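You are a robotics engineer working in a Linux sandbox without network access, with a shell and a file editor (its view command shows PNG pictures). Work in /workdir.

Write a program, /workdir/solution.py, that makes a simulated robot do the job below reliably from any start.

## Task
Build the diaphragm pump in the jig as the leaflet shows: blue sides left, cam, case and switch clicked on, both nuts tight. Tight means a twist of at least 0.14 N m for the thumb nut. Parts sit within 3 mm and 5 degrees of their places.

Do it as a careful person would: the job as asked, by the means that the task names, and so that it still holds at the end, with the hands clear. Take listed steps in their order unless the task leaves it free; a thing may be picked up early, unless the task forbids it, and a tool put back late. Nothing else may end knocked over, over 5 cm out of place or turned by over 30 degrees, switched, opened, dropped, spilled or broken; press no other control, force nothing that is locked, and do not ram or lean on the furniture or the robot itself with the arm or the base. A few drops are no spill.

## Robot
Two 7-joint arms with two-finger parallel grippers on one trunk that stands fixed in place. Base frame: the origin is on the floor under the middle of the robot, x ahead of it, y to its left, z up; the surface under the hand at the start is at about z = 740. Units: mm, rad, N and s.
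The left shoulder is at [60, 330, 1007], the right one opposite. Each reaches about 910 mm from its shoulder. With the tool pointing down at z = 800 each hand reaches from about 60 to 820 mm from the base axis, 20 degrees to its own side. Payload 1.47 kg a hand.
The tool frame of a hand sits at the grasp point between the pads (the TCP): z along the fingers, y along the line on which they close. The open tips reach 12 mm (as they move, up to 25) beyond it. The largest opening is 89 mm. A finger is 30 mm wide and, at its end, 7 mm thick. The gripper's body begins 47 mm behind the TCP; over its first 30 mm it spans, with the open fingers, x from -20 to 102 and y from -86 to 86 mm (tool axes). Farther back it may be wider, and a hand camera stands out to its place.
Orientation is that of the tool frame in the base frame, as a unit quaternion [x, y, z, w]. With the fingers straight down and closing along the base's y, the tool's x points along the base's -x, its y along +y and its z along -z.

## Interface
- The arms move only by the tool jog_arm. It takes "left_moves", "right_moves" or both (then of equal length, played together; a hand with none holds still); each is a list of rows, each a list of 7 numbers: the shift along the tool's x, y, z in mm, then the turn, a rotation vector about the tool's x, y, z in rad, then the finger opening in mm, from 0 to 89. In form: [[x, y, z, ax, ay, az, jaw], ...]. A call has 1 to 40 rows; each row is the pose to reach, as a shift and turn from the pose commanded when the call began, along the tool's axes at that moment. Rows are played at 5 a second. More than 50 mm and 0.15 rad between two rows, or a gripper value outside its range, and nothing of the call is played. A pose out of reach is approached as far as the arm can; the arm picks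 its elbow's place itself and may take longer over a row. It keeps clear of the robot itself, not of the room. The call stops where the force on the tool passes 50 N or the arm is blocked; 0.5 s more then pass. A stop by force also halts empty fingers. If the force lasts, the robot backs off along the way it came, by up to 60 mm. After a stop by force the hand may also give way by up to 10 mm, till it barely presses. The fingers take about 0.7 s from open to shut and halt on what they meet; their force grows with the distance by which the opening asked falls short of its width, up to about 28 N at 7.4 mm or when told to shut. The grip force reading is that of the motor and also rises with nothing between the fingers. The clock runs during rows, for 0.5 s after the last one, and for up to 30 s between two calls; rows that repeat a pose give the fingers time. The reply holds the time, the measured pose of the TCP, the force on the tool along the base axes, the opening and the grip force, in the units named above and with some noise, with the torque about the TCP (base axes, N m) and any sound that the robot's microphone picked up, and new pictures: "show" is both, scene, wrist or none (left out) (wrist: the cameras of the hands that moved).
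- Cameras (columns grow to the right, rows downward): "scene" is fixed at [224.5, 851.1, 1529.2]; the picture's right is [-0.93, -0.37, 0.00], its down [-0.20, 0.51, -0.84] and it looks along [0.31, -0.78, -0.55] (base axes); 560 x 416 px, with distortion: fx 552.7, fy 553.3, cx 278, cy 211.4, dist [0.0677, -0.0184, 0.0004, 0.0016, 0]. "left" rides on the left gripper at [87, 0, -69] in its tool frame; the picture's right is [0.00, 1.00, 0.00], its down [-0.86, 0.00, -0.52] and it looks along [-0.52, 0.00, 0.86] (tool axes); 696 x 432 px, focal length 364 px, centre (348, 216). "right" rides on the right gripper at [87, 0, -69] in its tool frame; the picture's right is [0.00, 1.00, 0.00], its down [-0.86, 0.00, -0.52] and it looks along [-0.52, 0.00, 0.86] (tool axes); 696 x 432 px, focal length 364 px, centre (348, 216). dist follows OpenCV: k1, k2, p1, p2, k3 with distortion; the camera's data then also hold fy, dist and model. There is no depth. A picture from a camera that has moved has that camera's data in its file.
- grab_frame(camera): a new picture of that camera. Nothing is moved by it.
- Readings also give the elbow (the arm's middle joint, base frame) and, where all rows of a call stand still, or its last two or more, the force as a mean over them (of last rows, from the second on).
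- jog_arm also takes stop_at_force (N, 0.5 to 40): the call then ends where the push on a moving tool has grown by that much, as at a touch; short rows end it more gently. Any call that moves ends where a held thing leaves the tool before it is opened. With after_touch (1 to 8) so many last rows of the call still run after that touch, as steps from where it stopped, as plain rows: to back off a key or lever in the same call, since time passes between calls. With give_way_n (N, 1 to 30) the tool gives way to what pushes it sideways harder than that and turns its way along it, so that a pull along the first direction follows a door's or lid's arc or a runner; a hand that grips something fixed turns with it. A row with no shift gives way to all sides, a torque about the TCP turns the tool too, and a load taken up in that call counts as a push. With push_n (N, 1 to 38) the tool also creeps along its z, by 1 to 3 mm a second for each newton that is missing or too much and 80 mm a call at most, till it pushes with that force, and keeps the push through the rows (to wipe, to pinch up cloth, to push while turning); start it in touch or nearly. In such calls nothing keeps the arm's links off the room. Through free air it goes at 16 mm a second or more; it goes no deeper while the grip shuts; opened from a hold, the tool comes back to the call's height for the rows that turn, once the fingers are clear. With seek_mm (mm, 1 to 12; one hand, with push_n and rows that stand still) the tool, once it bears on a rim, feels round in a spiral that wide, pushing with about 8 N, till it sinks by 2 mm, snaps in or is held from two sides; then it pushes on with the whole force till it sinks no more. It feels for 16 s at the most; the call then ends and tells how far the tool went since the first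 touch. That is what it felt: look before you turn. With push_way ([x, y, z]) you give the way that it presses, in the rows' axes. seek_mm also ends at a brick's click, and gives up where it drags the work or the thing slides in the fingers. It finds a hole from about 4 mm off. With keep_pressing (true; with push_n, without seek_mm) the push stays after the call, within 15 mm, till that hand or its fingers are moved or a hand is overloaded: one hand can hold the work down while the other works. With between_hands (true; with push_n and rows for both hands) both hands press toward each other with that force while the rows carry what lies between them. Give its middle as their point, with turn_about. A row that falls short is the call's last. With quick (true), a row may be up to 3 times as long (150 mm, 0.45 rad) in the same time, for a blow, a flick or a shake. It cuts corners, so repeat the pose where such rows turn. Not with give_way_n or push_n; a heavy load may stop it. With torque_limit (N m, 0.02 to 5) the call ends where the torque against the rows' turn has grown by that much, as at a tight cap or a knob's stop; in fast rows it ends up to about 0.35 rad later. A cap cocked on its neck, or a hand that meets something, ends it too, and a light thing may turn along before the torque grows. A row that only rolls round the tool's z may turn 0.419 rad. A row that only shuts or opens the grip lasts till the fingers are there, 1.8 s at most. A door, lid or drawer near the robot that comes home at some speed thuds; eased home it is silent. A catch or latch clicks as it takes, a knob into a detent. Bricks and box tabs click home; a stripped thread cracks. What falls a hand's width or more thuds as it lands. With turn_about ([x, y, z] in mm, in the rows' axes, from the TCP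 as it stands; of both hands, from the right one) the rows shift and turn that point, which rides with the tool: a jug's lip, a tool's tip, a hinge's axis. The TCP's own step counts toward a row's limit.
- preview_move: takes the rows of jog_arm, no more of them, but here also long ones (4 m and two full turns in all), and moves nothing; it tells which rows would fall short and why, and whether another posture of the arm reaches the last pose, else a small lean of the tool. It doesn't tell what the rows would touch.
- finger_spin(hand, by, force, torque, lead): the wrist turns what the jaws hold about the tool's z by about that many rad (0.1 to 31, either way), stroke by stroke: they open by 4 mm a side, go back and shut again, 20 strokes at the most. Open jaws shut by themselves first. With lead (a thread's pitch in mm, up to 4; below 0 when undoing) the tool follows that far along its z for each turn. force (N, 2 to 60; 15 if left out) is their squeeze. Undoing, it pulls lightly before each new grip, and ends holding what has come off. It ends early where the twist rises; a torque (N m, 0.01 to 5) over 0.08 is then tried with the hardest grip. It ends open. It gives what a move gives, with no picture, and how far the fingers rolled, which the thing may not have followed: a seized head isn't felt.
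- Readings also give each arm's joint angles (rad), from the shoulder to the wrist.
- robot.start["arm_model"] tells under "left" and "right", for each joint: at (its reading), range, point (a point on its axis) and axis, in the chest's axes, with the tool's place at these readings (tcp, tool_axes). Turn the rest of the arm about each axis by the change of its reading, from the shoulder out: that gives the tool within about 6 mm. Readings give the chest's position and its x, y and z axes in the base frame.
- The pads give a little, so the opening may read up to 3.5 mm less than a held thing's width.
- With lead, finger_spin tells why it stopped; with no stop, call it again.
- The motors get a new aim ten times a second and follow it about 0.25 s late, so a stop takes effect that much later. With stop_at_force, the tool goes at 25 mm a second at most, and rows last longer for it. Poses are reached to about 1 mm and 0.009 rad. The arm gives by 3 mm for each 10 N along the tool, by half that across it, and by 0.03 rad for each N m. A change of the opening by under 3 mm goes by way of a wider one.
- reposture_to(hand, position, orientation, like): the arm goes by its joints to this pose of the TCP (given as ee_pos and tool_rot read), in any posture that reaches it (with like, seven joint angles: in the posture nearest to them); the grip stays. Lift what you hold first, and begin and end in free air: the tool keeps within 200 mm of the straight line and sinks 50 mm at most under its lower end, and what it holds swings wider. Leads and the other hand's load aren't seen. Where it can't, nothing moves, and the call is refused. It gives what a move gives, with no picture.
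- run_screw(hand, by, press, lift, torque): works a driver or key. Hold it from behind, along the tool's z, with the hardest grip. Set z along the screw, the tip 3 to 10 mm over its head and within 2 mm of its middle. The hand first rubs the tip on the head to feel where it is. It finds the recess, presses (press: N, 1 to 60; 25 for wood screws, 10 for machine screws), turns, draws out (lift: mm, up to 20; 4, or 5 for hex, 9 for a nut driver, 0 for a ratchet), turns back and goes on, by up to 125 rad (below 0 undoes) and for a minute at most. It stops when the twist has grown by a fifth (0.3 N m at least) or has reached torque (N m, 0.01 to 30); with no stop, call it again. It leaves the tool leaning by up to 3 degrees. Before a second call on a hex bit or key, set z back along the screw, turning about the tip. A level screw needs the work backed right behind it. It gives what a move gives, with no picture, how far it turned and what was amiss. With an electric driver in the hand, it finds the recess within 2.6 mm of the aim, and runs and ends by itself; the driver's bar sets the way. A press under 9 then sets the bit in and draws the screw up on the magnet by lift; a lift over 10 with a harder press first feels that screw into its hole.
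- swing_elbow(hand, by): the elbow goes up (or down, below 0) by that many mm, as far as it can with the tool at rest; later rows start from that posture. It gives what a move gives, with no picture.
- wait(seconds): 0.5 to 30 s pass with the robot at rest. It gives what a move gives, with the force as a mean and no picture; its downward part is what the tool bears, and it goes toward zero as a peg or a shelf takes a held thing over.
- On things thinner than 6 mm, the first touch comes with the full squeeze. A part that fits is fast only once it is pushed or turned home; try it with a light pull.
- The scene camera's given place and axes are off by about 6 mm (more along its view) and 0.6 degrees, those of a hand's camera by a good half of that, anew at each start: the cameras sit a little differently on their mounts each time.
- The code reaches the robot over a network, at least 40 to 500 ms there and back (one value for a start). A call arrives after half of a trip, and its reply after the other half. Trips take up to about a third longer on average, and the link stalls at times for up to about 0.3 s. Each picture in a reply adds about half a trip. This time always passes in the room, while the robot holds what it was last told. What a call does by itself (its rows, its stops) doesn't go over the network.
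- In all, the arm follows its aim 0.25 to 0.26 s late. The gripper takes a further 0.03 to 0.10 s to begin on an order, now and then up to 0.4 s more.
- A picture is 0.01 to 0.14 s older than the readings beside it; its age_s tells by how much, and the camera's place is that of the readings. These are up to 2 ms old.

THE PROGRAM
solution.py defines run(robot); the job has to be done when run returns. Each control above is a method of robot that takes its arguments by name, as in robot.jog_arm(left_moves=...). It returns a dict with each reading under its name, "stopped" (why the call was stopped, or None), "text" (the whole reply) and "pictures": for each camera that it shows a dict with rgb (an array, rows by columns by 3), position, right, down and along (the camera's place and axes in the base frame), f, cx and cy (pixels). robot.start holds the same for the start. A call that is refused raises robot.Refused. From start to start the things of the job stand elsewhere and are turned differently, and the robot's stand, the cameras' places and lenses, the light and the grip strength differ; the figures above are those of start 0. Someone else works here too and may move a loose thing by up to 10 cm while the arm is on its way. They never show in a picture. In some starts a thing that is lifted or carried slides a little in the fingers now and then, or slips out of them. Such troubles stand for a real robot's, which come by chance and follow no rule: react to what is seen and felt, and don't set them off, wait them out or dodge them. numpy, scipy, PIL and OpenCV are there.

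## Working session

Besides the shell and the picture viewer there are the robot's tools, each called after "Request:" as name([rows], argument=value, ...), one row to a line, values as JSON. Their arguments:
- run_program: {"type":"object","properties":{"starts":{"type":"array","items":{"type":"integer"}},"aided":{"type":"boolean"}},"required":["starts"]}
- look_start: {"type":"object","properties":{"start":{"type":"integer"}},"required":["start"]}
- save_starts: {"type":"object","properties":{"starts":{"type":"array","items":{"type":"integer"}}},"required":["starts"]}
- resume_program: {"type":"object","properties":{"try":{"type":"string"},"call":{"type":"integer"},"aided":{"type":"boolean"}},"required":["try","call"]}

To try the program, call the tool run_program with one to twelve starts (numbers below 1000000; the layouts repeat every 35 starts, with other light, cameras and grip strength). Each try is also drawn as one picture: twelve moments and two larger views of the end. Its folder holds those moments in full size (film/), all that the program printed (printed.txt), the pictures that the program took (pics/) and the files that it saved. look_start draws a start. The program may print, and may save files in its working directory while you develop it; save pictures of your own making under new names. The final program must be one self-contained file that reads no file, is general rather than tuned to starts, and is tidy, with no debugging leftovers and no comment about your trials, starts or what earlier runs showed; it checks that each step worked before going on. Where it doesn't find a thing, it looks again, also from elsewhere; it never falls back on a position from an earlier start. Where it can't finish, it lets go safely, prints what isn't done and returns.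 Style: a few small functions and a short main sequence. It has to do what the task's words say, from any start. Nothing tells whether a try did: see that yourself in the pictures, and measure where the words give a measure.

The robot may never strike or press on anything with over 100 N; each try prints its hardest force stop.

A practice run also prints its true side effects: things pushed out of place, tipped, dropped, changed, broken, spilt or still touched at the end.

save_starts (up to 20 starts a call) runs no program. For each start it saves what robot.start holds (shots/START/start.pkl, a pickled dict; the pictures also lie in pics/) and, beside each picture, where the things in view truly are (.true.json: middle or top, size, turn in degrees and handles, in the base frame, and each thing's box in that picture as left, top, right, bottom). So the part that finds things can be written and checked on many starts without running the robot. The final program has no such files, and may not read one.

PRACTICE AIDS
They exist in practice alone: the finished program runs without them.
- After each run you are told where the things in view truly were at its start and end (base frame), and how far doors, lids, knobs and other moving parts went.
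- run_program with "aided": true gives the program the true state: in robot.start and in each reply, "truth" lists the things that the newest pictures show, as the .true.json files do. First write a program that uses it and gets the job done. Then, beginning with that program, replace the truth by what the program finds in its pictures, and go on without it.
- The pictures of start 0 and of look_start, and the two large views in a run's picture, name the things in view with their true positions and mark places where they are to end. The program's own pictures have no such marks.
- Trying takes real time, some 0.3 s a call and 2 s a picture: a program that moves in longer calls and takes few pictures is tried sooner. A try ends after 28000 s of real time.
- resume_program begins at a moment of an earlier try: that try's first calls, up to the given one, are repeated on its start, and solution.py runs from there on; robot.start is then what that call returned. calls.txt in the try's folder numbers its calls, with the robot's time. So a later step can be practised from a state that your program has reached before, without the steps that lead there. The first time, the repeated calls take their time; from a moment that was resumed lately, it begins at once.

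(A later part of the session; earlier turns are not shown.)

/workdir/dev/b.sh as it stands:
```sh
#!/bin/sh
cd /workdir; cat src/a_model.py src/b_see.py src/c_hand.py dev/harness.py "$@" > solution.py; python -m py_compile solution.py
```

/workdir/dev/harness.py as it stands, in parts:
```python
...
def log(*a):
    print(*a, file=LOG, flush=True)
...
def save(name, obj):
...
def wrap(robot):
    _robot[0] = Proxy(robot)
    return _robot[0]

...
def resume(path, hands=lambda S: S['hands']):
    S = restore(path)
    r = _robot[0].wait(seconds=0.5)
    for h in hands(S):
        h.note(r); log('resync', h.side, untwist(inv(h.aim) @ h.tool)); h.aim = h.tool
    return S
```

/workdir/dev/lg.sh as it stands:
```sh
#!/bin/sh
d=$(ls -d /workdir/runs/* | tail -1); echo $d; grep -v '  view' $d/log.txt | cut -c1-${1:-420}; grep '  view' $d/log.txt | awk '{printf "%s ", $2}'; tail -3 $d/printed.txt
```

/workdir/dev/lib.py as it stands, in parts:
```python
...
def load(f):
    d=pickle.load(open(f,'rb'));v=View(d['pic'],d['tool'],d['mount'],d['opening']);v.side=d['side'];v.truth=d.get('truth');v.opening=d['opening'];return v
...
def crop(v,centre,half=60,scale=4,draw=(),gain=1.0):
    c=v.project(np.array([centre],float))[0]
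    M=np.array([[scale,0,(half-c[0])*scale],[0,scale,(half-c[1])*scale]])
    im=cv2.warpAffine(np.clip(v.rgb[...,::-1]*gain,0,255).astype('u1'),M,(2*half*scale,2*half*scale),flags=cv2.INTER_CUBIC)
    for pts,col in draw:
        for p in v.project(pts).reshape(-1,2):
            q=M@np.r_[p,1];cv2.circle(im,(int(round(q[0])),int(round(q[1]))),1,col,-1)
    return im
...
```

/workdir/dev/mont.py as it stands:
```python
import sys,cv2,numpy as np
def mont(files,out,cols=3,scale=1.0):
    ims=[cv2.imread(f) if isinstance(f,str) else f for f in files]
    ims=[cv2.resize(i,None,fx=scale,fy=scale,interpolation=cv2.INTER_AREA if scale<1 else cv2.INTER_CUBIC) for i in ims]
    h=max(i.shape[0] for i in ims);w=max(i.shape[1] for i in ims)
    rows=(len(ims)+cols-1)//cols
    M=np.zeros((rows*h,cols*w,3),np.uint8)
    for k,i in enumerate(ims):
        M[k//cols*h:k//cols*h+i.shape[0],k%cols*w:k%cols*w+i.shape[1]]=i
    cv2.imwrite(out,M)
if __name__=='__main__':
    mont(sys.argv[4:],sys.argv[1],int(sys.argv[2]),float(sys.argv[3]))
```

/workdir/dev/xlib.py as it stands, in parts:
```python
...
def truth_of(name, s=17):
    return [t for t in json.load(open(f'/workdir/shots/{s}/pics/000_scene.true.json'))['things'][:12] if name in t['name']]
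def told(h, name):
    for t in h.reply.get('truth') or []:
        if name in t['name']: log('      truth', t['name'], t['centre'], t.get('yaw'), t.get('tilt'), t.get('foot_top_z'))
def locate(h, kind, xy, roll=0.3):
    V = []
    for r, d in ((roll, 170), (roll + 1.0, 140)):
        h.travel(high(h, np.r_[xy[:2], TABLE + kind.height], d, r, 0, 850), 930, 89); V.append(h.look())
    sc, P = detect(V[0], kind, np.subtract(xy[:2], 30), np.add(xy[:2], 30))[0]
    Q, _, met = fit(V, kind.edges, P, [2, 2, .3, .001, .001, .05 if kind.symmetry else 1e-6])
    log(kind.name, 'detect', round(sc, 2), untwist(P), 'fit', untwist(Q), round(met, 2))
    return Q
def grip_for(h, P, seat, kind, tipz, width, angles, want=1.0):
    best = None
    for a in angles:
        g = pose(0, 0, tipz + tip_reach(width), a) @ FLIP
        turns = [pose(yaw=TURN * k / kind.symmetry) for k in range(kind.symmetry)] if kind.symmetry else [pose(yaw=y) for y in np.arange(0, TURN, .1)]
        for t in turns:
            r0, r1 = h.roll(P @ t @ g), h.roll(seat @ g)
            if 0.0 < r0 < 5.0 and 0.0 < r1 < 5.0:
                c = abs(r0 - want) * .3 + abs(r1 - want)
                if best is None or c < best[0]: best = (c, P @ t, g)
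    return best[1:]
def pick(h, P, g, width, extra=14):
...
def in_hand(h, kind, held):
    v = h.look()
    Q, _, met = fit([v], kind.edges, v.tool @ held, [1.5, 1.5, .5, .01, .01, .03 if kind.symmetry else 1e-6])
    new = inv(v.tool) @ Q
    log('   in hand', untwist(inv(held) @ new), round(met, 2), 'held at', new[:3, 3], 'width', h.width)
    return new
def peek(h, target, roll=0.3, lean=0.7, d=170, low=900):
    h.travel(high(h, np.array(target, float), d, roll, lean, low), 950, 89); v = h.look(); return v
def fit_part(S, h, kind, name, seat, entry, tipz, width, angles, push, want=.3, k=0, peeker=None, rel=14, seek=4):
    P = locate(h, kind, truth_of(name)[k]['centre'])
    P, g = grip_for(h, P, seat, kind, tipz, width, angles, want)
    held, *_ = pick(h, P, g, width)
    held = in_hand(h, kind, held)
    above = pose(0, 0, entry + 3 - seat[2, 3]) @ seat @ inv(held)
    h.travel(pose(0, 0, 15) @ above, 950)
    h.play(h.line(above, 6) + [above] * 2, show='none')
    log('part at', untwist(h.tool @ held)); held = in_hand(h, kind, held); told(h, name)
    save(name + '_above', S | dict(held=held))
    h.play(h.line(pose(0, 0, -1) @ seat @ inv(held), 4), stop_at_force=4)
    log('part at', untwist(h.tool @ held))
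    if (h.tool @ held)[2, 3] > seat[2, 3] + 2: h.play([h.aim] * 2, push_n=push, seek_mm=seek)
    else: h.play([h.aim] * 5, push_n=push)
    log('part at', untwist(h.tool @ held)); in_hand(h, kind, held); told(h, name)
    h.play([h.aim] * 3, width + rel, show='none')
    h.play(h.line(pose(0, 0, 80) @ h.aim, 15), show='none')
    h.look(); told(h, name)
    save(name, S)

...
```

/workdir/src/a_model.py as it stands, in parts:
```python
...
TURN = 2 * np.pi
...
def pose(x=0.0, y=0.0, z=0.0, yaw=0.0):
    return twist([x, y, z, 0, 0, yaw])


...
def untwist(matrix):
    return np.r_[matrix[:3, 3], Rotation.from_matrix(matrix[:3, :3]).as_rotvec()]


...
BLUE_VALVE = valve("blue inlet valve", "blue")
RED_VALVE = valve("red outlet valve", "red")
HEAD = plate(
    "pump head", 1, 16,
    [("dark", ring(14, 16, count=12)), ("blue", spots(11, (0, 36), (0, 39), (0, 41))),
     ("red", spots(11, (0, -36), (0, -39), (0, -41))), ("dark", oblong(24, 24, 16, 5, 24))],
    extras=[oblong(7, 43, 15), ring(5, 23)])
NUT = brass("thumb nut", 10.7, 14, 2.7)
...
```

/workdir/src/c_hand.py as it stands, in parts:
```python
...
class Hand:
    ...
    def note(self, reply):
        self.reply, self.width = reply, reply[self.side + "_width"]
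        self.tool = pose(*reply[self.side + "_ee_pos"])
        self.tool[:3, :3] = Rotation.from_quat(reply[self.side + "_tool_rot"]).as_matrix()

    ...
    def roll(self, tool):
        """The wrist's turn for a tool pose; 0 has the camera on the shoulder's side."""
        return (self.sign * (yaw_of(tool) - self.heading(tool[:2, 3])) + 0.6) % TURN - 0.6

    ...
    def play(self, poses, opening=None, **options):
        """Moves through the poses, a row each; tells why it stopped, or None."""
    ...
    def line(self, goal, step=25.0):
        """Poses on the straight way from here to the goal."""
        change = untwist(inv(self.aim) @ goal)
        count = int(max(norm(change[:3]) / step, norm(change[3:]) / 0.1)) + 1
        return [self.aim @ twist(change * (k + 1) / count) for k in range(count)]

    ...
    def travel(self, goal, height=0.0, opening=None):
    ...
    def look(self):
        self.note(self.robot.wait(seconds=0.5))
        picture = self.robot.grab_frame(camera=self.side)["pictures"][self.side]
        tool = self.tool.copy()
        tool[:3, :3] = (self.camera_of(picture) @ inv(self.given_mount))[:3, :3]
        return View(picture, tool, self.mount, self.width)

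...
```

View /workdir/view/a.png

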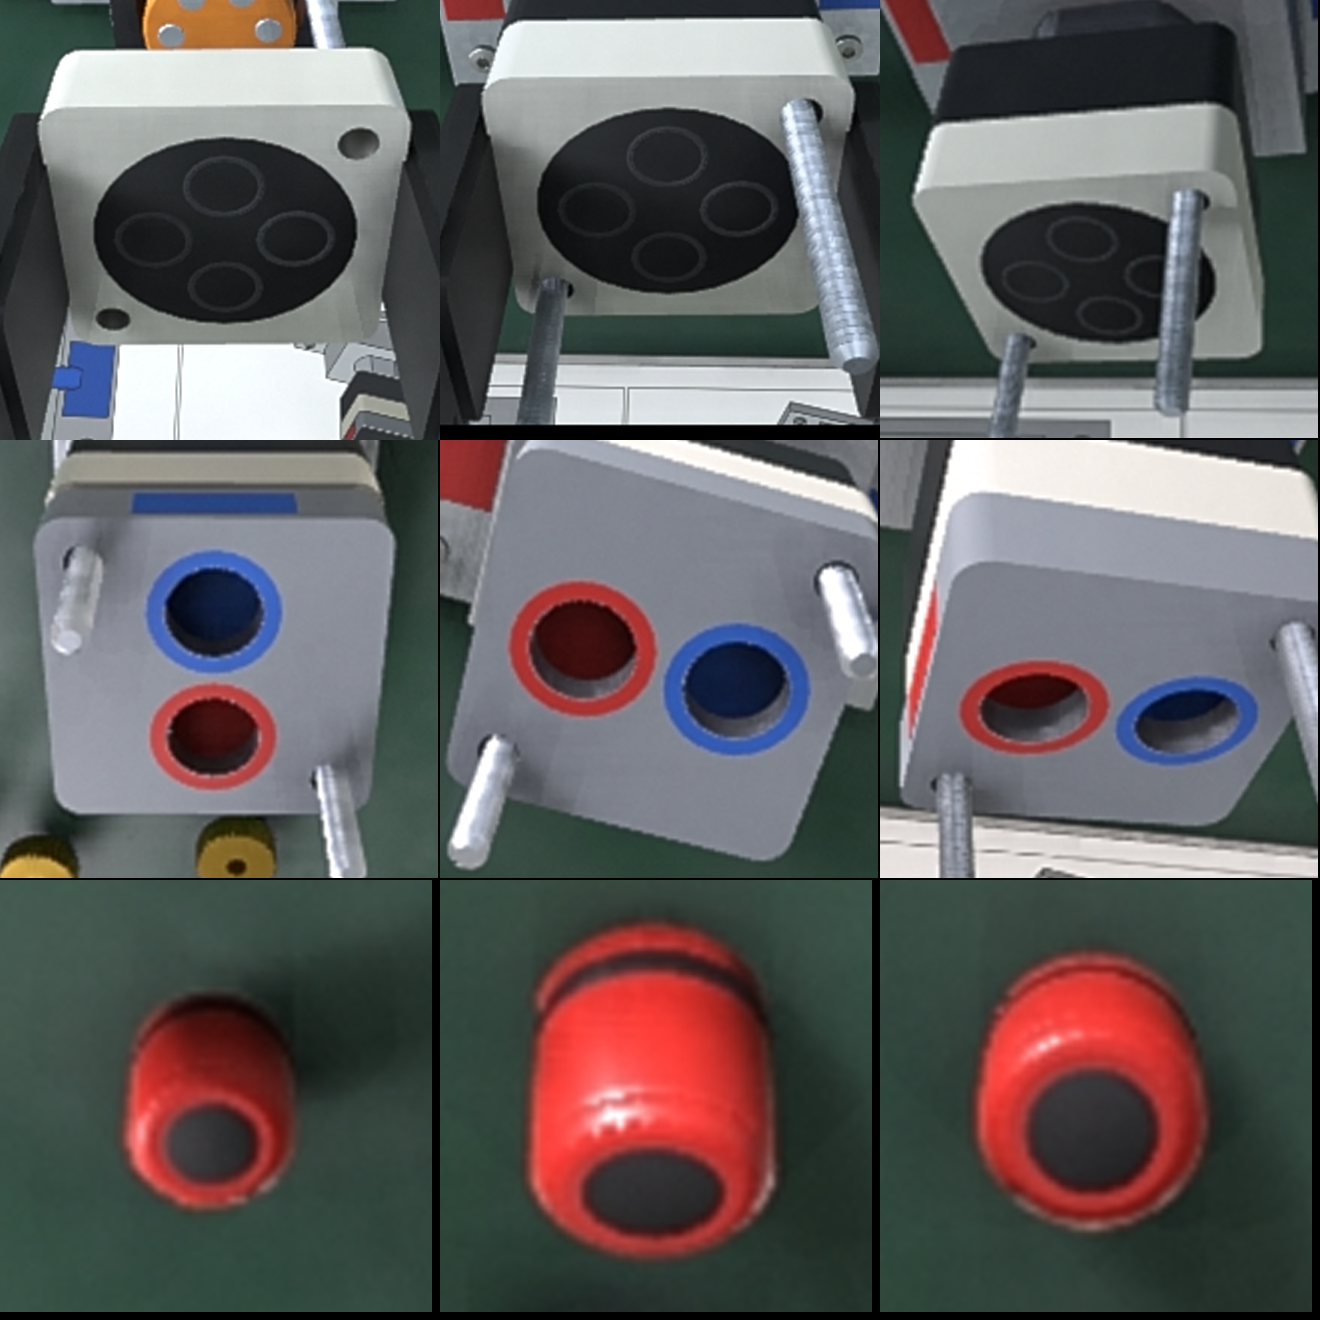

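```bash
cd /workdir; python - <<'E'
s=open('dev/xlib.py').read()
s=s.replace("def grip_for(h, P, seat, kind, tipz, width, angles, want=1.0):","def grip_for(h, P, seat, kind, tipz, width, angles, want=1.0, off=(0, 0)):").replace("g = pose(0, 0, tipz","g = pose(*off, tipz").replace("rel=14, seek=4):","rel=14, seek=4, off=(0, 0), after=None):").replace("angles, want)\n    held","angles, want, off)\n    held").replace("    h.play([h.aim] * 3, width + rel","    if after: after(h, held)\n    h.play([h.aim] * 3, width + rel")
open('dev/xlib.py','w').write(s)
E
cat > dev/x1.py <<'E'

def run(robot):
    robot = wrap(robot); robot.n = 0
    S = resume('/workdir/runs/014_start17/st_vp_249.pkl')
    L, R = S['hands']; jig = S['jig']
    Q = (0.0, np.pi / 2, np.pi, -np.pi / 2)
    R.travel(R.rest, 930)
    d = np.radians
    fit_part(S, L, BLUE_VALVE, 'blue', jig @ pose(0, 11, 89.5), 836, 8, 13, (d(67 - 90), d(67 + 90)), 5, rel=8)
    L.travel(L.rest, 950)
    fit_part(S, R, RED_VALVE, 'red', jig @ pose(0, -11, 89.5), 836, 8, 13, (d(-23 - 90), d(-23 + 90)), 5, rel=3, off=(-4 * np.sin(d(23)), -4 * np.cos(d(23))))
    peek(R, (610, 25, 837), .3, -.2, 130); peek(R, (610, 25, 837), .3, .4, 130)
    fit_part(S, R, HEAD, 'head', jig @ pose(0, 0, 96), 861, 3, 52, (np.pi / 2, -np.pi / 2), 10)
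    peek(R, (610, 25, 852), .3, -.2, 130); peek(R, (610, 25, 852), .3, .4, 130)
    save('hd', S)
E
dev/b.sh dev/xlib.py dev/x1.py
```

```text
(no output)
```

Request:
resume_program(try="014_start17", call=249, aided=true)

```text
start 17: the program ran to its end; ended at 700 s after 99 calls; force stops 0; side effects: none; picture: runs/015_start17/film.png
truly, at the start (base frame, mm): large motor middle [581.0, -147.0, 772.0], turned -167.0 degrees; wobble plate middle [671.0, 69.0, 748.0], turned 80.0 degrees; diaphragm holder middle [473.0, 26.0, 747.0], turned 2.0 degrees; valve plate middle [593.0, -245.0, 746.0], turned -8.0 degrees; blue inlet valve middle [664.0, 234.0, 748.0], turned 18.0 degrees; red outlet valve middle [526.0, -102.0, 748.0], turned 91.0 degrees; pump head middle [700.0, -178.0, 751.0], turned -130.0 degrees; brass cam middle [533.0, 98.0, 745.0], turned -111.0 degrees; crank case middle [634.0, 159.0, 775.0], turned -76.0 degrees; thumb nut middle [563.0, -87.0, 747.0], turned -178.0 degrees; thumb nut middle [617.0, -80.0, 747.0], turned 100.0 degrees; pressure switch middle [372.0, -151.0, 753.0], turned -121.0 degrees; short intake tube middle [662.0, 365.0, 760.0]; leaded lamp plate middle [717.0, 355.0, 770.0], turned -90.0 degrees; piped bottle collar middle [693.0, 392.0, 770.0], turned -90.0 degrees; short feed tube middle [719.0, 400.0, 773.0]
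truly, at the end (base frame, mm): diaphragm holder middle [611.0, 25.0, 817.0], turned -90.0 degrees; valve plate middle [611.0, 25.0, 830.0], turned -90.0 degrees; blue inlet valve middle [610.0, 37.0, 840.0], turned 10.0 degrees; red outlet valve middle [610.0, 15.0, 840.0], turned -4.0 degrees; pump head middle [610.0, 26.0, 856.0], turned -90.0 degrees; crank case middle [610.0, 25.0, 826.0], turned -90.0 degrees; thumb nut middle [563.0, -87.0, 747.0], turned -178.0 degrees; thumb nut middle [617.0, -80.0, 747.0], turned 100.0 degrees; pressure switch middle [372.0, -151.0, 753.0], turned -121.0 degrees; pump leaflet middle [876.0, 41.0, 873.0], turned -93.0 degrees; piped intake weight middle [657.0, 314.0, 757.0], turned 90.0 degrees; short intake tube middle [662.0, 365.0, 760.0]; piped bottle collar middle [693.0, 392.0, 770.0], turned -90.0 degrees; black cell wire middle [686.0, 467.0, 757.0]; leaded lamp plate middle [717.0, 355.0, 770.0], turned -90.0 degrees; red cell wire middle [684.0, 472.0, 757.0]
```

```bash
/workdir/dev/lg.sh
```

```text
/workdir/runs/015_start17
resync left [ 4.2   0.22  2.74  0.01 -0.   -0.01]
resync right [ 0.09 -0.41  0.39  0.   -0.    0.  ]
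blue inlet valve detect 0.99 [663.4 234.  740.    0.    0.    0. ] fit [663.19 234.02 739.58  -0.    -0.     0.  ] 0.88
   #259 t525 jog_arm left {'stop_at_force': 8} pos [662.9 233.7 773.4] F [0.4 0.1 1.2] T [-0.01 -0.02  0.05] w 26.6 g 0.1 | 
   #262 t528 jog_arm left {'show': 'none'} pos [663.  233.8 773.5] F [ 0.7  0.5 -0.4] T [-0.02  0.02  0.01] w 13.5 g 27.9 | 
   #265 t531 jog_arm left {'show': 'none'} pos [664.3 233.8 812.7] F [-0.5  1.3  0.4] T [-0.01  0.   -0.01] w 13.5 g 28.2 | 
   in hand [-0.61 -0.02  0.31 -0.   -0.    0.  ] 0.87 held at [ 0.47  0.02 33.61] width 13.5
   #269 t539 jog_arm left {'show': 'none'} pos [610.9  35.9 871. ] F [0.1 1.3 0.1] T [-0.01  0.02  0.  ] w 13.5 g 27.8 | 
part at [610.28  36.14 837.4    0.     0.    -0.  ]
   in hand [-0.19  0.02  0.21 -0.   -0.   -0.  ] 0.78 held at [ 0.65 -0.04 33.39] width 13.5
      truth blue inlet valve [611.0, 36.0, 846.0] -9.0 1 [838.0, 854.0]
== saved blue_above at call 271
   #272 t542 jog_arm left {'stop_at_force': 4} pos [611.4  36.5 863.2] F [-0.5  0.5  2.9] T [ 0.02 -0.01 -0.01] w 13.5 g 28.1 | 
part at [610.67  36.81 829.81   0.    -0.     0.  ]
   #273 t544 jog_arm left {'push_n': 5} pos [611.1  36.6 863.1] F [-0.6  1.5  5.1] T [ 0.05  0.01 -0.03] w 13.5 g 28.1 | 
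part at [610.42  36.83 829.71  -0.    -0.     0.  ]
   in hand [-0.16  0.09  0.25 -0.   -0.    0.  ] 0.83 held at [ 0.84 -0.02 33.15] width 13.5
      truth blue inlet valve [611.0, 37.0, 838.0] -9.0 0 [830.0, 846.0]
   #276 t547 jog_arm left {'show': 'none'} pos [611.1  36.6 863.1] F [-0.1  0.4 -0.6] T [ 0.03 -0.04 -0.01] w 20.5 g 0.0 | 
   #277 t549 jog_arm left {'show': 'none'} pos [612.  36. 940.] F [-0.5  0.  -0.4] T [-0.01  0.02  0.  ] w 20.5 g 0.0 | 
      truth blue inlet valve [611.0, 37.0, 838.0] -9.0 0 [830.0, 846.0]
== saved blue at call 279
red outlet valve detect 1.0 [ 525.81 -102.25  740.      0.      0.      0.  ] fit [ 525.34 -102.23  740.16    0.      0.      0.  ] 0.79
   #288 t577 jog_arm right {'stop_at_force': 8} pos [ 530.1 -102.   771.5] F [-0.9  0.5  0.4] T [-0.02 -0.01  0.01] w 26.8 g 0.0 | 
   #291 t580 jog_arm right {'show': 'none'} pos [ 530.1 -102.   771.7] F [-1.5  0.9  0.1] T [-0.01 -0.03  0.02] w 14.0 g 27.6 | 
   #294 t583 jog_arm right {'show': 'none'} pos [ 529.8 -101.5  814.2] F [ 0.   0.8 -0.1] T [ 0.    0.02 -0.01] w 14.0 g 28.1 | 
   in hand [-0.53 -0.07  0.35 -0.    0.    0.  ] 0.79 held at [ 4.54 -0.   31.19] width 14.0
   #298 t595 jog_arm right {'show': 'none'} pos [608.2   9.8 869.7] F [ 0.7  0.6 -0.2] T [-0.02  0.05 -0.01] w 14.0 g 28.1 | 
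part at [609.98  14.07 838.52   0.    -0.     0.  ]
   in hand [ 0.17  0.24  0.17 -0.   -0.    0.  ] 0.71 held at [ 4.82  0.06 31.02] width 14.0
      truth red outlet valve [610.0, 14.0, 847.0] -31.0 0 [839.0, 855.0]
      truth red cell wire [684.0, 472.0, 757.0] None None None
== saved red_above at call 300
   #301 t598 jog_arm right {'stop_at_force': 4} pos [607.9  10.7 867.6] F [-0.1 -0.2 -0.6] T [-0.01  0.01 -0.01] w 14.0 g 27.9 | stopped in row 3 (right hand): the force on the tool changed by as much as was asked; the commanded pose now lies on the row's line, as far along as the tool got
part at [609.85  15.21 836.6   -0.    -0.     0.  ]
   #302 t603 jog_arm right {'push_n': 5, 'seek_mm': 4} pos [608.1   9.9 861.6] F [0.2 0.5 1. ] T [ 0.03 -0.02  0.02] w 14.0 g 27.8 | the right tool went since the first touch: [0.3, -1.2, -6.0] stopped in row 2 (right hand): it sank and bears again, or is held from two sides; the commanded pose is now the measured one
part at [610.34  14.53 830.63   0.    -0.01   0.  ]
   in hand [ 0.15  0.17  0.26 -0.   -0.    0.  ] 0.75 held at [ 5.04  0.13 30.76] width 14.0
      truth red outlet valve [610.0, 14.0, 838.0] -31.0 0 [830.0, 846.0]
      truth red cell wire [684.0, 472.0, 757.0] None None None
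   #305 t606 jog_arm right {'show': 'none'} pos [607.7  10.2 861.7] F [-1.5  0.9 -0.1] T [0.02 0.09 0.01] w 16.1 g 0.1 | 
   #306 t607 jog_arm right {'show': 'none'} pos [608.3   9.3 942.1] F [ 0.5  0.5 -0.8] T [ 0.02  0.   -0.02] w 16.3 g 0.0 | 
      truth red outlet valve [608.0, 15.0, 840.0] -19.0 54 [829.0, 851.0]
      truth red cell wire [684.0, 472.0, 757.0] None None None
== saved red at call 308
pump head detect 0.96 [ 699.61 -178.68  740.      0.      0.     -0.7 ] fit [ 699.82 -178.37  739.98   -0.     -0.     -0.69] 0.66
   #322 t644 jog_arm right {'stop_at_force': 8} pos [ 698.9 -178.9  767.6] F [-1.1 -0.6  0.4] T [-0.01  0.03 -0.02] w 66.1 g 0.1 | 
   #325 t648 jog_arm right {'show': 'none'} pos [ 699.  -179.   767.9] F [0.7 0.1 1. ] T [0.   0.03 0.05] w 52.1 g 27.6 | 
   #328 t650 jog_arm right {'show': 'none'} pos [ 699.9 -178.6  806.8] F [ 0.  -0.5  0.5] T [-0.02 -0.01 -0.01] w 52.1 g 28.1 | 
   in hand [-0.31  0.07  0.18 -0.    0.   -0.  ] 0.87 held at [ 1.14 -0.06 27.74] width 52.1
   #332 t659 jog_arm right {'show': 'none'} pos [609.2  24.3 891.3] F [ 0.1 -0.8 -0.9] T [ 0.03  0.01 -0.02] w 52.1 g 27.8 | 
part at [609.18  25.4  863.56  -0.    -0.     0.  ]
   in hand [ 0.02  0.03  0.02  0.    0.   -0.  ] 0.8 held at [ 1.17 -0.04 27.72] width 52.1
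      truth pump head [609.0, 26.0, 875.0] -90.0 0 [863.0, 887.0]
== saved head_above at call 334
   #335 t663 jog_arm right {'stop_at_force': 4} pos [609.5  24.7 872.7] F [-0.3  0.9  0.7] T [-0.01  0.04  0.03] w 52.1 g 27.6 | stopped in row 7 (right hand): the force on the tool changed by as much as was asked; the commanded pose now lies on the row's line, as far along as the tool got
part at [609.41  25.83 844.98  -0.     0.     0.  ]
   #336 t680 jog_arm right {'push_n': 10, 'seek_mm': 4} pos [609.2  24.8 871.3] F [-0.7  0.   7.9] T [ 0.09  0.15 -0.06] w 52.1 g 27.9 | the right tool went since the first touch: [0.1, 0.4, -0.9]
part at [609.36  26.08 843.59   0.01  -0.01  -0.  ]
   in hand [ 0.29  0.02  0.02  0.   -0.    0.  ] 0.59 held at [ 1.19  0.25 27.7 ] width 52.1
      truth pump head [609.0, 26.0, 855.0] -90.0 1 [843.0, 867.0]
   #339 t683 jog_arm right {'show': 'none'} pos [609.4  24.6 871.4] F [0.4 0.  0.1] T [0.   0.   0.01] w 65.9 g 0.0 | 
   #340 t685 jog_arm right {'show': 'none'} pos [608.4  25.  943.9] F [-0.3 -0.6 -0.4] T [ 0.   -0.04  0.01] w 65.9 g 0.0 | 
      truth pump head [610.0, 26.0, 856.0] -90.0 2 [843.0, 869.0]
== saved head at call 342
== saved hd at call 348
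74 75 76 77 78 79 80 81 82 83 84 85 86 87 88 89 90 91 92 93 94 95 96 97 98 99 100 101 
```

```bash
cd /workdir; cat > dev/t4.py <<'E'
exec(open('/workdir/dev/lib.py').read())
f=lambda k:load(f'runs/015_start17/v{k:03d}.pkl')
mont([crop(f(80),(610,25,840),110,2),crop(f(87),(610,25,840),110,2),crop(f(88),(610,25,840),110,2),crop(f(89),(610,25,840),73,3),crop(f(90),(610,25,840),73,3),crop(f(91),(610,25,840),73,3),crop(f(98),(610,25,850),110,2),crop(f(100),(610,25,850),73,3),crop(f(101),(610,25,840),73,3)],'view/a.png',3)
for k in range(88,102): print(k,[(t['name'][:4],t['centre'],t['tilt'],t['foot_top_z']) for t in f(k).truth if 'let valve' in t['name']])
E
python dev/t4.py
```

```text
88 [('blue', [611.0, 35.0, 838.0], 1, [830.0, 847.0]), ('red ', [610.0, 14.0, 838.0], 0, [830.0, 846.0])]
89 [('blue', [608.0, 38.0, 840.0], 38, [827.0, 852.0]), ('red ', [608.0, 15.0, 840.0], 54, [829.0, 851.0])]
90 [('blue', [608.0, 38.0, 840.0], 38, [827.0, 852.0]), ('red ', [608.0, 15.0, 840.0], 54, [829.0, 851.0])]
91 [('blue', [608.0, 38.0, 840.0], 38, [827.0, 852.0]), ('red ', [608.0, 15.0, 840.0], 54, [829.0, 851.0])]
92 [('blue', [608.0, 38.0, 840.0], 38, [827.0, 852.0]), ('red ', [608.0, 15.0, 840.0], 54, [829.0, 851.0])]
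93 [('blue', [608.0, 38.0, 840.0], 38, [827.0, 852.0]), ('red ', [608.0, 15.0, 840.0], 54, [829.0, 851.0])]
94 [('blue', [608.0, 38.0, 840.0], 38, [827.0, 852.0]), ('red ', [608.0, 15.0, 840.0], 54, [829.0, 851.0])]
95 [('blue', [608.0, 38.0, 840.0], 38, [827.0, 852.0]), ('red ', [608.0, 15.0, 840.0], 54, [829.0, 851.0])]
96 [('blue', [608.0, 38.0, 840.0], 38, [827.0, 852.0]), ('red ', [608.0, 15.0, 840.0], 54, [829.0, 851.0])]
97 [('blue', [608.0, 38.0, 840.0], 38, [827.0, 852.0]), ('red ', [608.0, 15.0, 840.0], 54, [829.0, 851.0])]
98 [('blue', [610.0, 37.0, 839.0], 47, [826.0, 852.0]), ('red ', [610.0, 15.0, 840.0], 57, [829.0, 851.0])]
99 [('blue', [610.0, 37.0, 840.0], 43, [827.0, 852.0]), ('red ', [610.0, 15.0, 840.0], 56, [829.0, 852.0])]
100 [('blue', [610.0, 37.0, 840.0], 43, [827.0, 852.0]), ('red ', [610.0, 15.0, 840.0], 56, [829.0, 852.0])]
101 [('blue', [610.0, 37.0, 840.0], 43, [827.0, 852.0]), ('red ', [610.0, 15.0, 840.0], 56, [829.0, 852.0])]
```

View /workdir/view/a.png

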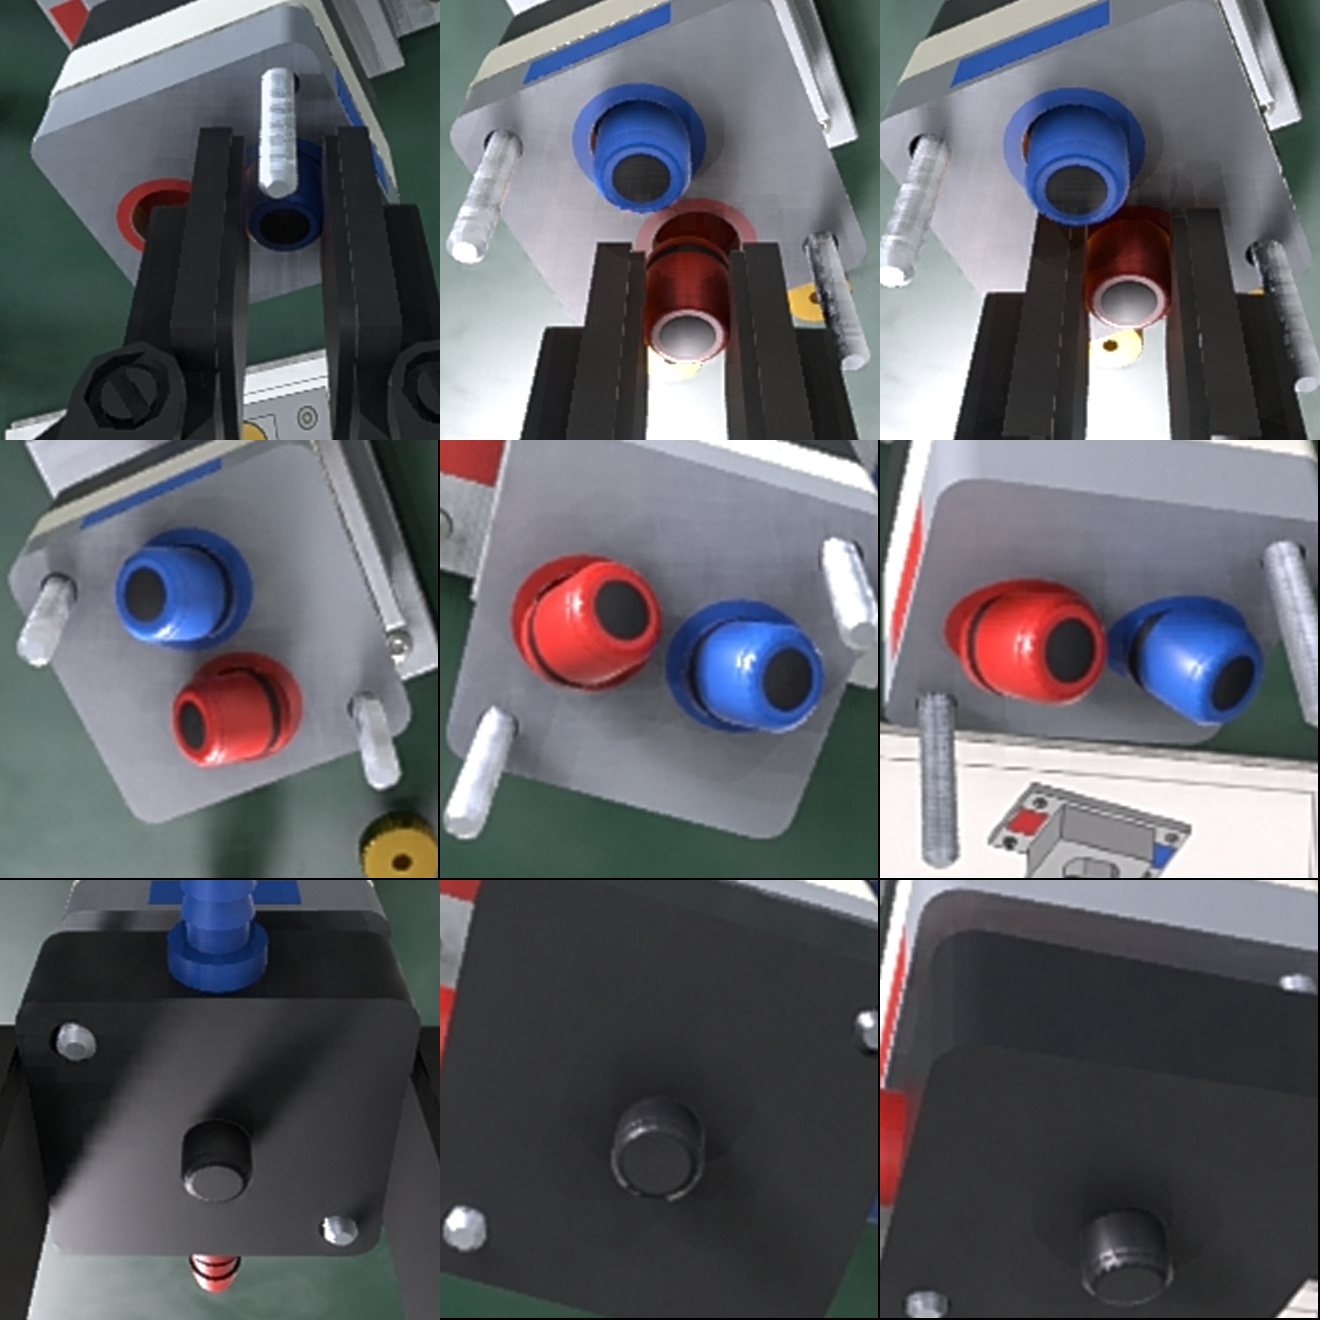

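```bash
cd /workdir; cat > dev/x1.py <<'E'

def run(robot):
    robot = wrap(robot); robot.n = 0
    S = resume('/workdir/runs/015_start17/st_blue_279.pkl')
    L, R = S['hands']; jig = S['jig']
    d = np.radians
    L.travel(L.rest, 950)
    def after(h, held):
        h.play([h.aim] * 3, 26, show='none'); h.look(); told(h, 'let valve')
        for k in range(4):
            h.play([pose(0, 0, 3) @ h.aim], show='none'); h.look(); told(h, 'let valve')
    fit_part(S, R, RED_VALVE, 'red out', jig @ pose(0, -11, 90), 836, 8.5, 14, (d(40), d(220)), 5, rel=12, off=(-11 * .77, -11 * .64), after=after)
    told(R, 'let valve')
    fit_part(S, R, HEAD, 'head', jig @ pose(0, 0, 96), 861, 3, 52, (np.pi / 2, -np.pi / 2), 10)
    peek(R, (610, 25, 852), .3, -.2, 130); peek(R, (610, 25, 852), .3, .4, 130)
    save('hd', S)
E
dev/b.sh dev/xlib.py dev/x1.py
```

```text
(no output)
```

Request:
resume_program(try="015_start17", call=279, aided=true)

```text
start 17: the program ran to its end; ended at 684 s after 80 calls; force stops 0; side effects: none; picture: runs/016_start17/film.png
truly, at the start (base frame, mm): large motor middle [581.0, -147.0, 772.0], turned -167.0 degrees; wobble plate middle [671.0, 69.0, 748.0], turned 80.0 degrees; diaphragm holder middle [473.0, 26.0, 747.0], turned 2.0 degrees; valve plate middle [593.0, -245.0, 746.0], turned -8.0 degrees; blue inlet valve middle [664.0, 234.0, 748.0], turned 18.0 degrees; red outlet valve middle [526.0, -102.0, 748.0], turned 91.0 degrees; pump head middle [700.0, -178.0, 751.0], turned -130.0 degrees; brass cam middle [533.0, 98.0, 745.0], turned -111.0 degrees; crank case middle [634.0, 159.0, 775.0], turned -76.0 degrees; thumb nut middle [563.0, -87.0, 747.0], turned -178.0 degrees; thumb nut middle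 [617.0, -80.0, 747.0], turned 100.0 degrees; pressure switch middle [372.0, -151.0, 753.0], turned -121.0 degrees; short intake tube middle [662.0, 365.0, 760.0]; leaded lamp plate middle [717.0, 355.0, 770.0], turned -90.0 degrees; piped bottle collar middle [693.0, 392.0, 770.0], turned -90.0 degrees; short feed tube middle [719.0, 400.0, 773.0]
truly, at the end (base frame, mm): diaphragm holder middle [610.0, 26.0, 817.0], turned -90.0 degrees; valve plate middle [610.0, 26.0, 830.0], turned -89.0 degrees; blue inlet valve middle [610.0, 37.0, 838.0], turned -1.0 degrees; red outlet valve middle [610.0, 15.0, 838.0], turned -60.0 degrees; pump head middle [610.0, 26.0, 848.0], turned -90.0 degrees; crank case middle [610.0, 26.0, 826.0], turned -90.0 degrees; thumb nut middle [563.0, -87.0, 747.0], turned -178.0 degrees; thumb nut middle [617.0, -80.0, 747.0], turned 100.0 degrees; pressure switch middle [372.0, -151.0, 753.0], turned -121.0 degrees; pump leaflet middle [876.0, 41.0, 873.0], turned -93.0 degrees; piped intake weight middle [657.0, 314.0, 757.0], turned 90.0 degrees; short intake tube middle [662.0, 365.0, 760.0]; piped bottle collar middle [693.0, 392.0, 770.0], turned -90.0 degrees; black cell wire middle [686.0, 467.0, 757.0]; leaded lamp plate middle [717.0, 355.0, 770.0], turned -90.0 degrees; red cell wire middle [684.0, 472.0, 757.0]
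```

```bash
/workdir/dev/lg.sh
```

```text
/workdir/runs/016_start17
resync left [-0.92  0.7  -3.23  0.    0.    0.  ]
resync right [-0.31  0.03 -0.84 -0.    0.   -0.  ]
red outlet valve detect 1.0 [ 525.76 -102.2   740.      0.      0.      0.  ] fit [ 525.56 -102.29  740.11    0.      0.     -0.  ] 0.92
   #289 t577 jog_arm right {'stop_at_force': 8} pos [ 537.5 -100.8  772.2] F [0.4 0.9 0.5] T [ 0.02 -0.04  0.05] w 27.5 g 0.0 | 
   #292 t580 jog_arm right {'show': 'none'} pos [ 537.5 -100.9  772.3] F [ 0.2  0.2 -0.1] T [ 0.01 -0.02 -0.03] w 13.8 g 27.6 | 
   #295 t583 jog_arm right {'show': 'none'} pos [ 536.2 -100.7  814.1] F [ 0.1 -0.1 -0.4] T [0.01 0.   0.01] w 13.8 g 27.8 | 
   in hand [-0.42  0.3   0.38 -0.    0.   -0.  ] 0.83 held at [11.95 -0.08 31.79] width 13.8
   #300 t596 jog_arm right {'show': 'none'} pos [600.6   7.3 871.9] F [1.1 0.3 0.4] T [-0.02  0.03  0.02] w 13.8 g 27.8 | 
part at [609.93  14.95 840.15  -0.    -0.01   0.  ]
   in hand [ 0.19  0.26  0.31 -0.    0.    0.  ] 0.75 held at [12.26 -0.16 31.48] width 13.8
      truth red outlet valve [610.0, 15.0, 848.0] -59.0 0 [840.0, 856.0]
== saved red out_above at call 302
   #303 t600 jog_arm right {'stop_at_force': 4} pos [600.5   7.3 862.1] F [ 0.4 -0.3  0.7] T [ 0.02  0.   -0.01] w 13.8 g 27.8 | stopped in row 3 (right hand): the force on the tool changed by as much as was asked; the commanded pose now lies on the row's line, as far along as the tool got
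part at [610.02  15.21 830.67  -0.    -0.     0.  ]
   #304 t601 jog_arm right {'push_n': 5} pos [600.7   7.6 862. ] F [0.1 0.4 3.9] T [ 0.04 -0.03  0.03] w 13.8 g 27.5 | 
part at [610.31  15.61 830.62  -0.    -0.01   0.  ]
   in hand [ 0.19  0.13  0.32 -0.    0.   -0.  ] 0.75 held at [12.49 -0.14 31.16] width 13.8
      truth red outlet valve [610.0, 15.0, 838.0] -59.0 0 [830.0, 846.0]
   #307 t604 jog_arm right {'show': 'none'} pos [601.3   6.1 861.1] F [ 0.5 -0.9  4.2] T [-0.04  0.03  0.01] w 26.4 g 0.1 | 
      truth blue inlet valve [610.0, 37.0, 838.0] -1.0 0 [830.0, 846.0]
      truth red outlet valve [610.0, 15.0, 838.0] -59.0 0 [830.0, 846.0]
   #310 t607 jog_arm right {'show': 'none'} pos [600.7   7.3 861.6] F [-0.2 -0.4  0. ] T [-0.02 -0.01  0.01] w 26.4 g 0.1 | 
      truth blue inlet valve [610.0, 37.0, 838.0] -1.0 0 [830.0, 846.0]
      truth red outlet valve [610.0, 15.0, 838.0] -60.0 0 [830.0, 846.0]
   #313 t609 jog_arm right {'show': 'none'} pos [600.4   7.2 864.2] F [ 0.4 -0.3  0.8] T [-0.04  0.01 -0.01] w 26.4 g 0.0 | 
      truth blue inlet valve [610.0, 37.0, 838.0] -1.0 0 [830.0, 846.0]
      truth red outlet valve [610.0, 15.0, 838.0] -60.0 0 [830.0, 846.0]
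   #316 t612 jog_arm right {'show': 'none'} pos [600.3   7.2 867.6] F [ 0.7 -1.1 -0.2] T [0.   0.02 0.04] w 26.4 g 0.0 | 
      truth blue inlet valve [610.0, 37.0, 838.0] -1.0 0 [830.0, 846.0]
      truth red outlet valve [610.0, 15.0, 838.0] -60.0 0 [830.0, 846.0]
   #319 t614 jog_arm right {'show': 'none'} pos [600.2   8.4 870.9] F [-0.6  0.2 -0.9] T [-0.02 -0.01 -0.02] w 26.4 g 0.1 | 
      truth blue inlet valve [610.0, 37.0, 838.0] -1.0 0 [830.0, 846.0]
      truth red outlet valve [610.0, 15.0, 838.0] -60.0 0 [830.0, 846.0]
   #322 t617 jog_arm right {'show': 'none'} pos [600.2   8.1 870.5] F [0.1 0.4 1.1] T [-0.06  0.04  0.  ] w 26.4 g 0.1 | 
   #323 t618 jog_arm right {'show': 'none'} pos [599.3   7.6 952.1] F [-0.6  0.3 -1. ] T [0.   0.01 0.03] w 26.4 g 0.1 | 
      truth red outlet valve [610.0, 15.0, 838.0] -60.0 0 [830.0, 846.0]
== saved red out at call 325
      truth blue inlet valve [610.0, 37.0, 838.0] -1.0 0 [830.0, 846.0]
      truth red outlet valve [610.0, 15.0, 838.0] -60.0 0 [830.0, 846.0]
pump head detect 0.96 [ 699.27 -178.67  740.      0.      0.     -0.7 ] fit [ 699.83 -178.32  739.69   -0.     -0.     -0.69] 0.73
   #333 t645 jog_arm right {'stop_at_force': 8} pos [ 699.3 -177.7  765.1] F [ 0.1 -0.5 -0.3] T [ 0.    0.02 -0.03] w 66.3 g 0.1 | 
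   #336 t648 jog_arm right {'show': 'none'} pos [ 699.5 -177.8  765.6] F [ 0.2 -0.5  0.9] T [-0.03 -0.01  0.01] w 51.8 g 27.9 | 
   #339 t651 jog_arm right {'show': 'none'} pos [ 699.2 -178.6  804.7] F [-0.3  0.6 -0.4] T [ 0.   -0.02  0.  ] w 51.8 g 27.5 | 
   in hand [-0.78  0.14  0.22 -0.   -0.   -0.  ] 0.77 held at [-0.06 -0.05 25.68] width 51.8
   #343 t659 jog_arm right {'show': 'none'} pos [610.2  25.  890.3] F [-0.3  0.2 -0.3] T [ 0.01 -0.04  0.02] w 51.8 g 28.4 | 
part at [610.19  24.98 864.62   0.    -0.     0.  ]
   in hand [ 0.04 -0.03 -0.04  0.    0.   -0.  ] 0.87 held at [-0.09 -0.01 25.73] width 51.8
      truth pump head [610.0, 25.0, 876.0] -90.0 0 [865.0, 888.0]
== saved head_above at call 345
   #346 t663 jog_arm right {'stop_at_force': 4} pos [609.5  25.9 861.8] F [1.  0.2 0.7] T [-0.01 -0.01 -0.03] w 51.8 g 28.1 | 
part at [609.53  25.77 836.07  -0.    -0.    -0.  ]
   #347 t664 jog_arm right {'push_n': 10} pos [609.8  26.2 861.7] F [-2.6 -1.9  9.2] T [-0.2   0.24  0.03] w 51.8 g 28.5 | 
part at [609.79  26.03 835.97  -0.     0.    -0.  ]
   in hand [ 0.16  0.    0.01  0.   -0.    0.01] 0.62 held at [-0.09  0.15 25.71] width 51.8
      truth pump head [610.0, 26.0, 848.0] -90.0 0 [836.0, 859.0]
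   #350 t668 jog_arm right {'show': 'none'} pos [609.6  26.1 861.8] F [ 0.  -0.1 -0.2] T [-0.01 -0.01  0.02] w 65.7 g 0.1 | 
   #351 t669 jog_arm right {'show': 'none'} pos [609.2  25.5 935.2] F [0.3 0.1 0.1] T [-0.03  0.02 -0.02] w 65.7 g 0.0 | 
      truth pump head [610.0, 26.0, 848.0] -90.0 0 [836.0, 859.0]
== saved head at call 353
== saved hd at call 359
82 83 84 85 86 87 88 89 90 91 92 93 94 95 96 97 98 99 100 101 102 103 104 
```

```bash
cd /workdir; cat > dev/x1.py <<'E'

def run(robot):
    robot = wrap(robot); robot.n = 0
    S = resume('/workdir/runs/016_start17/st_hd_359.pkl')
    L, R = S['hands']; jig = S['jig']
    d = np.radians
    h = R; kind = NUT; name = 'nut'
    seat = jig @ pose(-19, 19, 112)
    P = locate(h, kind, truth_of(name)[0]['centre'])
    P, g = grip_for(h, P, seat, kind, 8.5, 22, np.arange(0, TURN, .2), 2.0)
    held, *_ = pick(h, P, g, 22)
    held = in_hand(h, kind, held)
    above = pose(0, 0, 12) @ seat @ inv(held)
    h.travel(pose(0, 0, 15) @ above, 950)
    h.play(h.line(above, 6) + [above] * 2, show='none')
    log('part at', untwist(h.tool @ held)); held = in_hand(h, kind, held); told(h, name)
    save('nut_above', S | dict(held=held))
    h.play(h.line(seat @ inv(held), 3), stop_at_force=3)
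    log('part at', untwist(h.tool @ held)); h.look(); told(h, name)
    h.play([h.aim] * 2, push_n=6, seek_mm=3)
    log('part at', untwist(h.tool @ held)); h.look(); told(h, name)
    save('nut_on', S | dict(held=held))
    for k in range(4):
        h.note(robot.finger_spin(hand=h.side, by=6.283, lead=1.0, torque=.2)); h.aim = h.tool
        log('roll', h.roll(h.tool), h.reply[h.side + '_joint angles'])
        h.look(); told(h, name)
    save('nut_spun', S | dict(held=held))
E
dev/b.sh dev/xlib.py dev/x1.py
```

```text
(no output)
```

Request:
resume_program(try="016_start17", call=359, aided=true)

```text
start 17: the program ran to its end; ended at 843 s after 39 calls; force stops 0; side effects: none; picture: runs/017_start17/film.png
truly, at the start (base frame, mm): large motor middle [581.0, -147.0, 772.0], turned -167.0 degrees; wobble plate middle [671.0, 69.0, 748.0], turned 80.0 degrees; diaphragm holder middle [473.0, 26.0, 747.0], turned 2.0 degrees; valve plate middle [593.0, -245.0, 746.0], turned -8.0 degrees; blue inlet valve middle [664.0, 234.0, 748.0], turned 18.0 degrees; red outlet valve middle [526.0, -102.0, 748.0], turned 91.0 degrees; pump head middle [700.0, -178.0, 751.0], turned -130.0 degrees; brass cam middle [533.0, 98.0, 745.0], turned -111.0 degrees; crank case middle [634.0, 159.0, 775.0], turned -76.0 degrees; thumb nut middle [563.0, -87.0, 747.0], turned -178.0 degrees; thumb nut middle [617.0, -80.0, 747.0], turned 100.0 degrees; pressure switch middle [372.0, -151.0, 753.0], turned -121.0 degrees; short intake tube middle [662.0, 365.0, 760.0]; leaded lamp plate middle [717.0, 355.0, 770.0], turned -90.0 degrees; piped bottle collar middle [693.0, 392.0, 770.0], turned -90.0 degrees; short feed tube middle [719.0, 400.0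, 773.0]
truly, at the end (base frame, mm): diaphragm holder middle [610.0, 26.0, 817.0], turned -93.0 degrees; valve plate middle [610.0, 25.0, 830.0], turned -93.0 degrees; blue inlet valve middle [611.0, 36.0, 838.0], turned -5.0 degrees; red outlet valve middle [610.0, 15.0, 838.0], turned -62.0 degrees; pump head middle [610.0, 25.0, 848.0], turned -93.0 degrees; crank case middle [610.0, 25.0, 826.0], turned -93.0 degrees; thumb nut middle [592.0, 45.0, 861.0], turned -170.0 degrees; thumb nut middle [617.0, -80.0, 747.0], turned 100.0 degrees; pump leaflet middle [876.0, 41.0, 873.0], turned -93.0 degrees; piped intake weight middle [657.0, 314.0, 757.0], turned 90.0 degrees; short intake tube middle [662.0, 365.0, 760.0]; piped bottle collar middle [693.0, 392.0, 770.0], turned -90.0 degrees; leaded lamp plate middle [717.0, 355.0, 770.0], turned -90.0 degrees; black cell wire middle [686.0, 467.0, 757.0]; red cell wire middle [684.0, 472.0, 757.0]; short feed tube middle [719.0, 400.0, 773.0]
```

```bash
/workdir/dev/lg.sh 600 | grep -v '617.0, -80'
```

```text
/workdir/runs/017_start17
resync left [ 0.96 -0.04 -0.86 -0.   -0.   -0.  ]
resync right [-0.95 -0.13  0.6  -0.    0.    0.  ]
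thumb nut detect 1.0 [562.88 -87.01 740.     0.     0.     0.  ] fit [562.33 -86.94 740.08  -0.    -0.    -0.  ] 0.65
   #368 t704 jog_arm right {'stop_at_force': 8} pos [561.  -85.5 773.7] F [-0.1  0.1  0. ] T [-0.02  0.03  0.02] w 35.6 g 0.1 | 
   #371 t708 jog_arm right {'show': 'none'} pos [561.1 -85.5 774. ] F [ 0.9 -0.2  1. ] T [-0.01  0.01 -0.02] w 22.2 g 28.4 | 
   #374 t710 jog_arm right {'show': 'none'} pos [563.5 -86.4 814. ] F [-0.3 -0.1  0.4] T [ 0.04 -0.01  0.01] w 22.2 g 27.9 | 
   in hand [-1.28  0.02 -0.1   0.   -0.    0.  ] 0.53 held at [-1.37 -0.1  34.02] width 22.2
   #378 t717 jog_arm right {'show': 'none'} pos [591.3  44.8 898.2] F [ 0.5  1.2 -0.4] T [0.   0.   0.04] w 22.2 g 27.9 | 
part at [591.28  43.28 864.18   0.     0.    -0.  ]
   in hand [-0.01 -0.02 -0.11  0.01 -0.   -0.  ] 0.65 held at [-1.39 -0.12 34.14] width 22.2
      truth thumb nut [592.0, 43.0, 871.0] -173.0 2 [864.0, 879.0]
== saved nut_above at call 380
   #381 t720 jog_arm right {'stop_at_force': 3} pos [591.3  46.1 895.8] F [0.1 0.  0.8] T [-0.01  0.01  0.  ] w 22.2 g 28.5 | stopped in row 4 (right hand): the force on the tool changed by as much as was asked; the commanded pose now lies on the row's line, as far along as the tool got
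part at [591.35  44.66 861.67   0.01  -0.    -0.  ]
      truth thumb nut [591.0, 44.0, 868.0] -173.0 1 [860.0, 875.0]
   #384 t739 jog_arm right {'push_n': 6, 'seek_mm': 3} pos [591.8  45.1 889.7] F [-1.   1.3  5.2] T [-0.01 -0.01  0.  ] w 22.2 g 27.5 | the right tool went since the first touch: [0.9, -1.6, -0.8]
part at [592.03  43.57 855.57   0.01  -0.01  -0.02]
      truth thumb nut [592.0, 44.0, 864.0] -173.0 0 [857.0, 871.0]
== saved nut_on at call 386
   #387 t759 finger_spin right {'hand': 'right', 'by': 6.283, 'lead': 1.0, 'torque': 0.2} pos [590.7  43.7 888.8] F [ 0.2 -0.2  1.4] T [0.   0.03 0.01] w 32.6 g 0.1 | fingers rolled: 6.283 strokes: 3
roll 5.23239938953972 [0.588, 0.696, 0.038, 1.276, -0.03, 1.171, 2.107]
      truth thumb nut [592.0, 45.0, 863.0] -171.0 0 [856.0, 870.0]
   #390 t787 finger_spin right {'hand': 'right', 'by': 6.283, 'lead': 1.0, 'torque': 0.2} pos [591.8  44.7 887.9] F [-0.3  0.4  0.1] T [ 0.   -0.01  0.02] w 32.6 g 0.1 | fingers rolled: 6.283 strokes: 3
roll 5.236967550306058 [0.651, 0.709, -0.059, 1.258, 0.051, 1.183, 2.068]
      truth thumb nut [592.0, 45.0, 862.0] -171.0 0 [855.0, 869.0]
   #393 t814 finger_spin right {'hand': 'right', 'by': 6.283, 'lead': 1.0, 'torque': 0.2} pos [593.   44.9 887.8] F [-0.5  1.1 -0.1] T [ 0.   -0.02  0.02] w 32.6 g 0.1 | fingers rolled: 6.283 strokes: 3
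roll 5.238986113879799 [0.686, 0.71, -0.113, 1.258, 0.087, 1.18, 2.049]
      truth thumb nut [592.0, 44.0, 861.0] -170.0 0 [854.0, 868.0]
   #396 t841 finger_spin right {'hand': 'right', 'by': 6.283, 'lead': 1.0, 'torque': 0.2} pos [591.9  45.1 887.2] F [-1.1 -0.1  0. ] T [ 0.02 -0.03 -0.01] w 33.5 g 0.0 | fingers rolled: 6.283 strokes: 3
roll 5.234583493224156 [0.709, 0.702, -0.141, 1.279, 0.103, 1.162, 2.04]
      truth thumb nut [592.0, 45.0, 861.0] -170.0 0 [854.0, 868.0]
== saved nut_spun at call 398
105 106 107 108 109 110 111 112 113 114 115 116 
```

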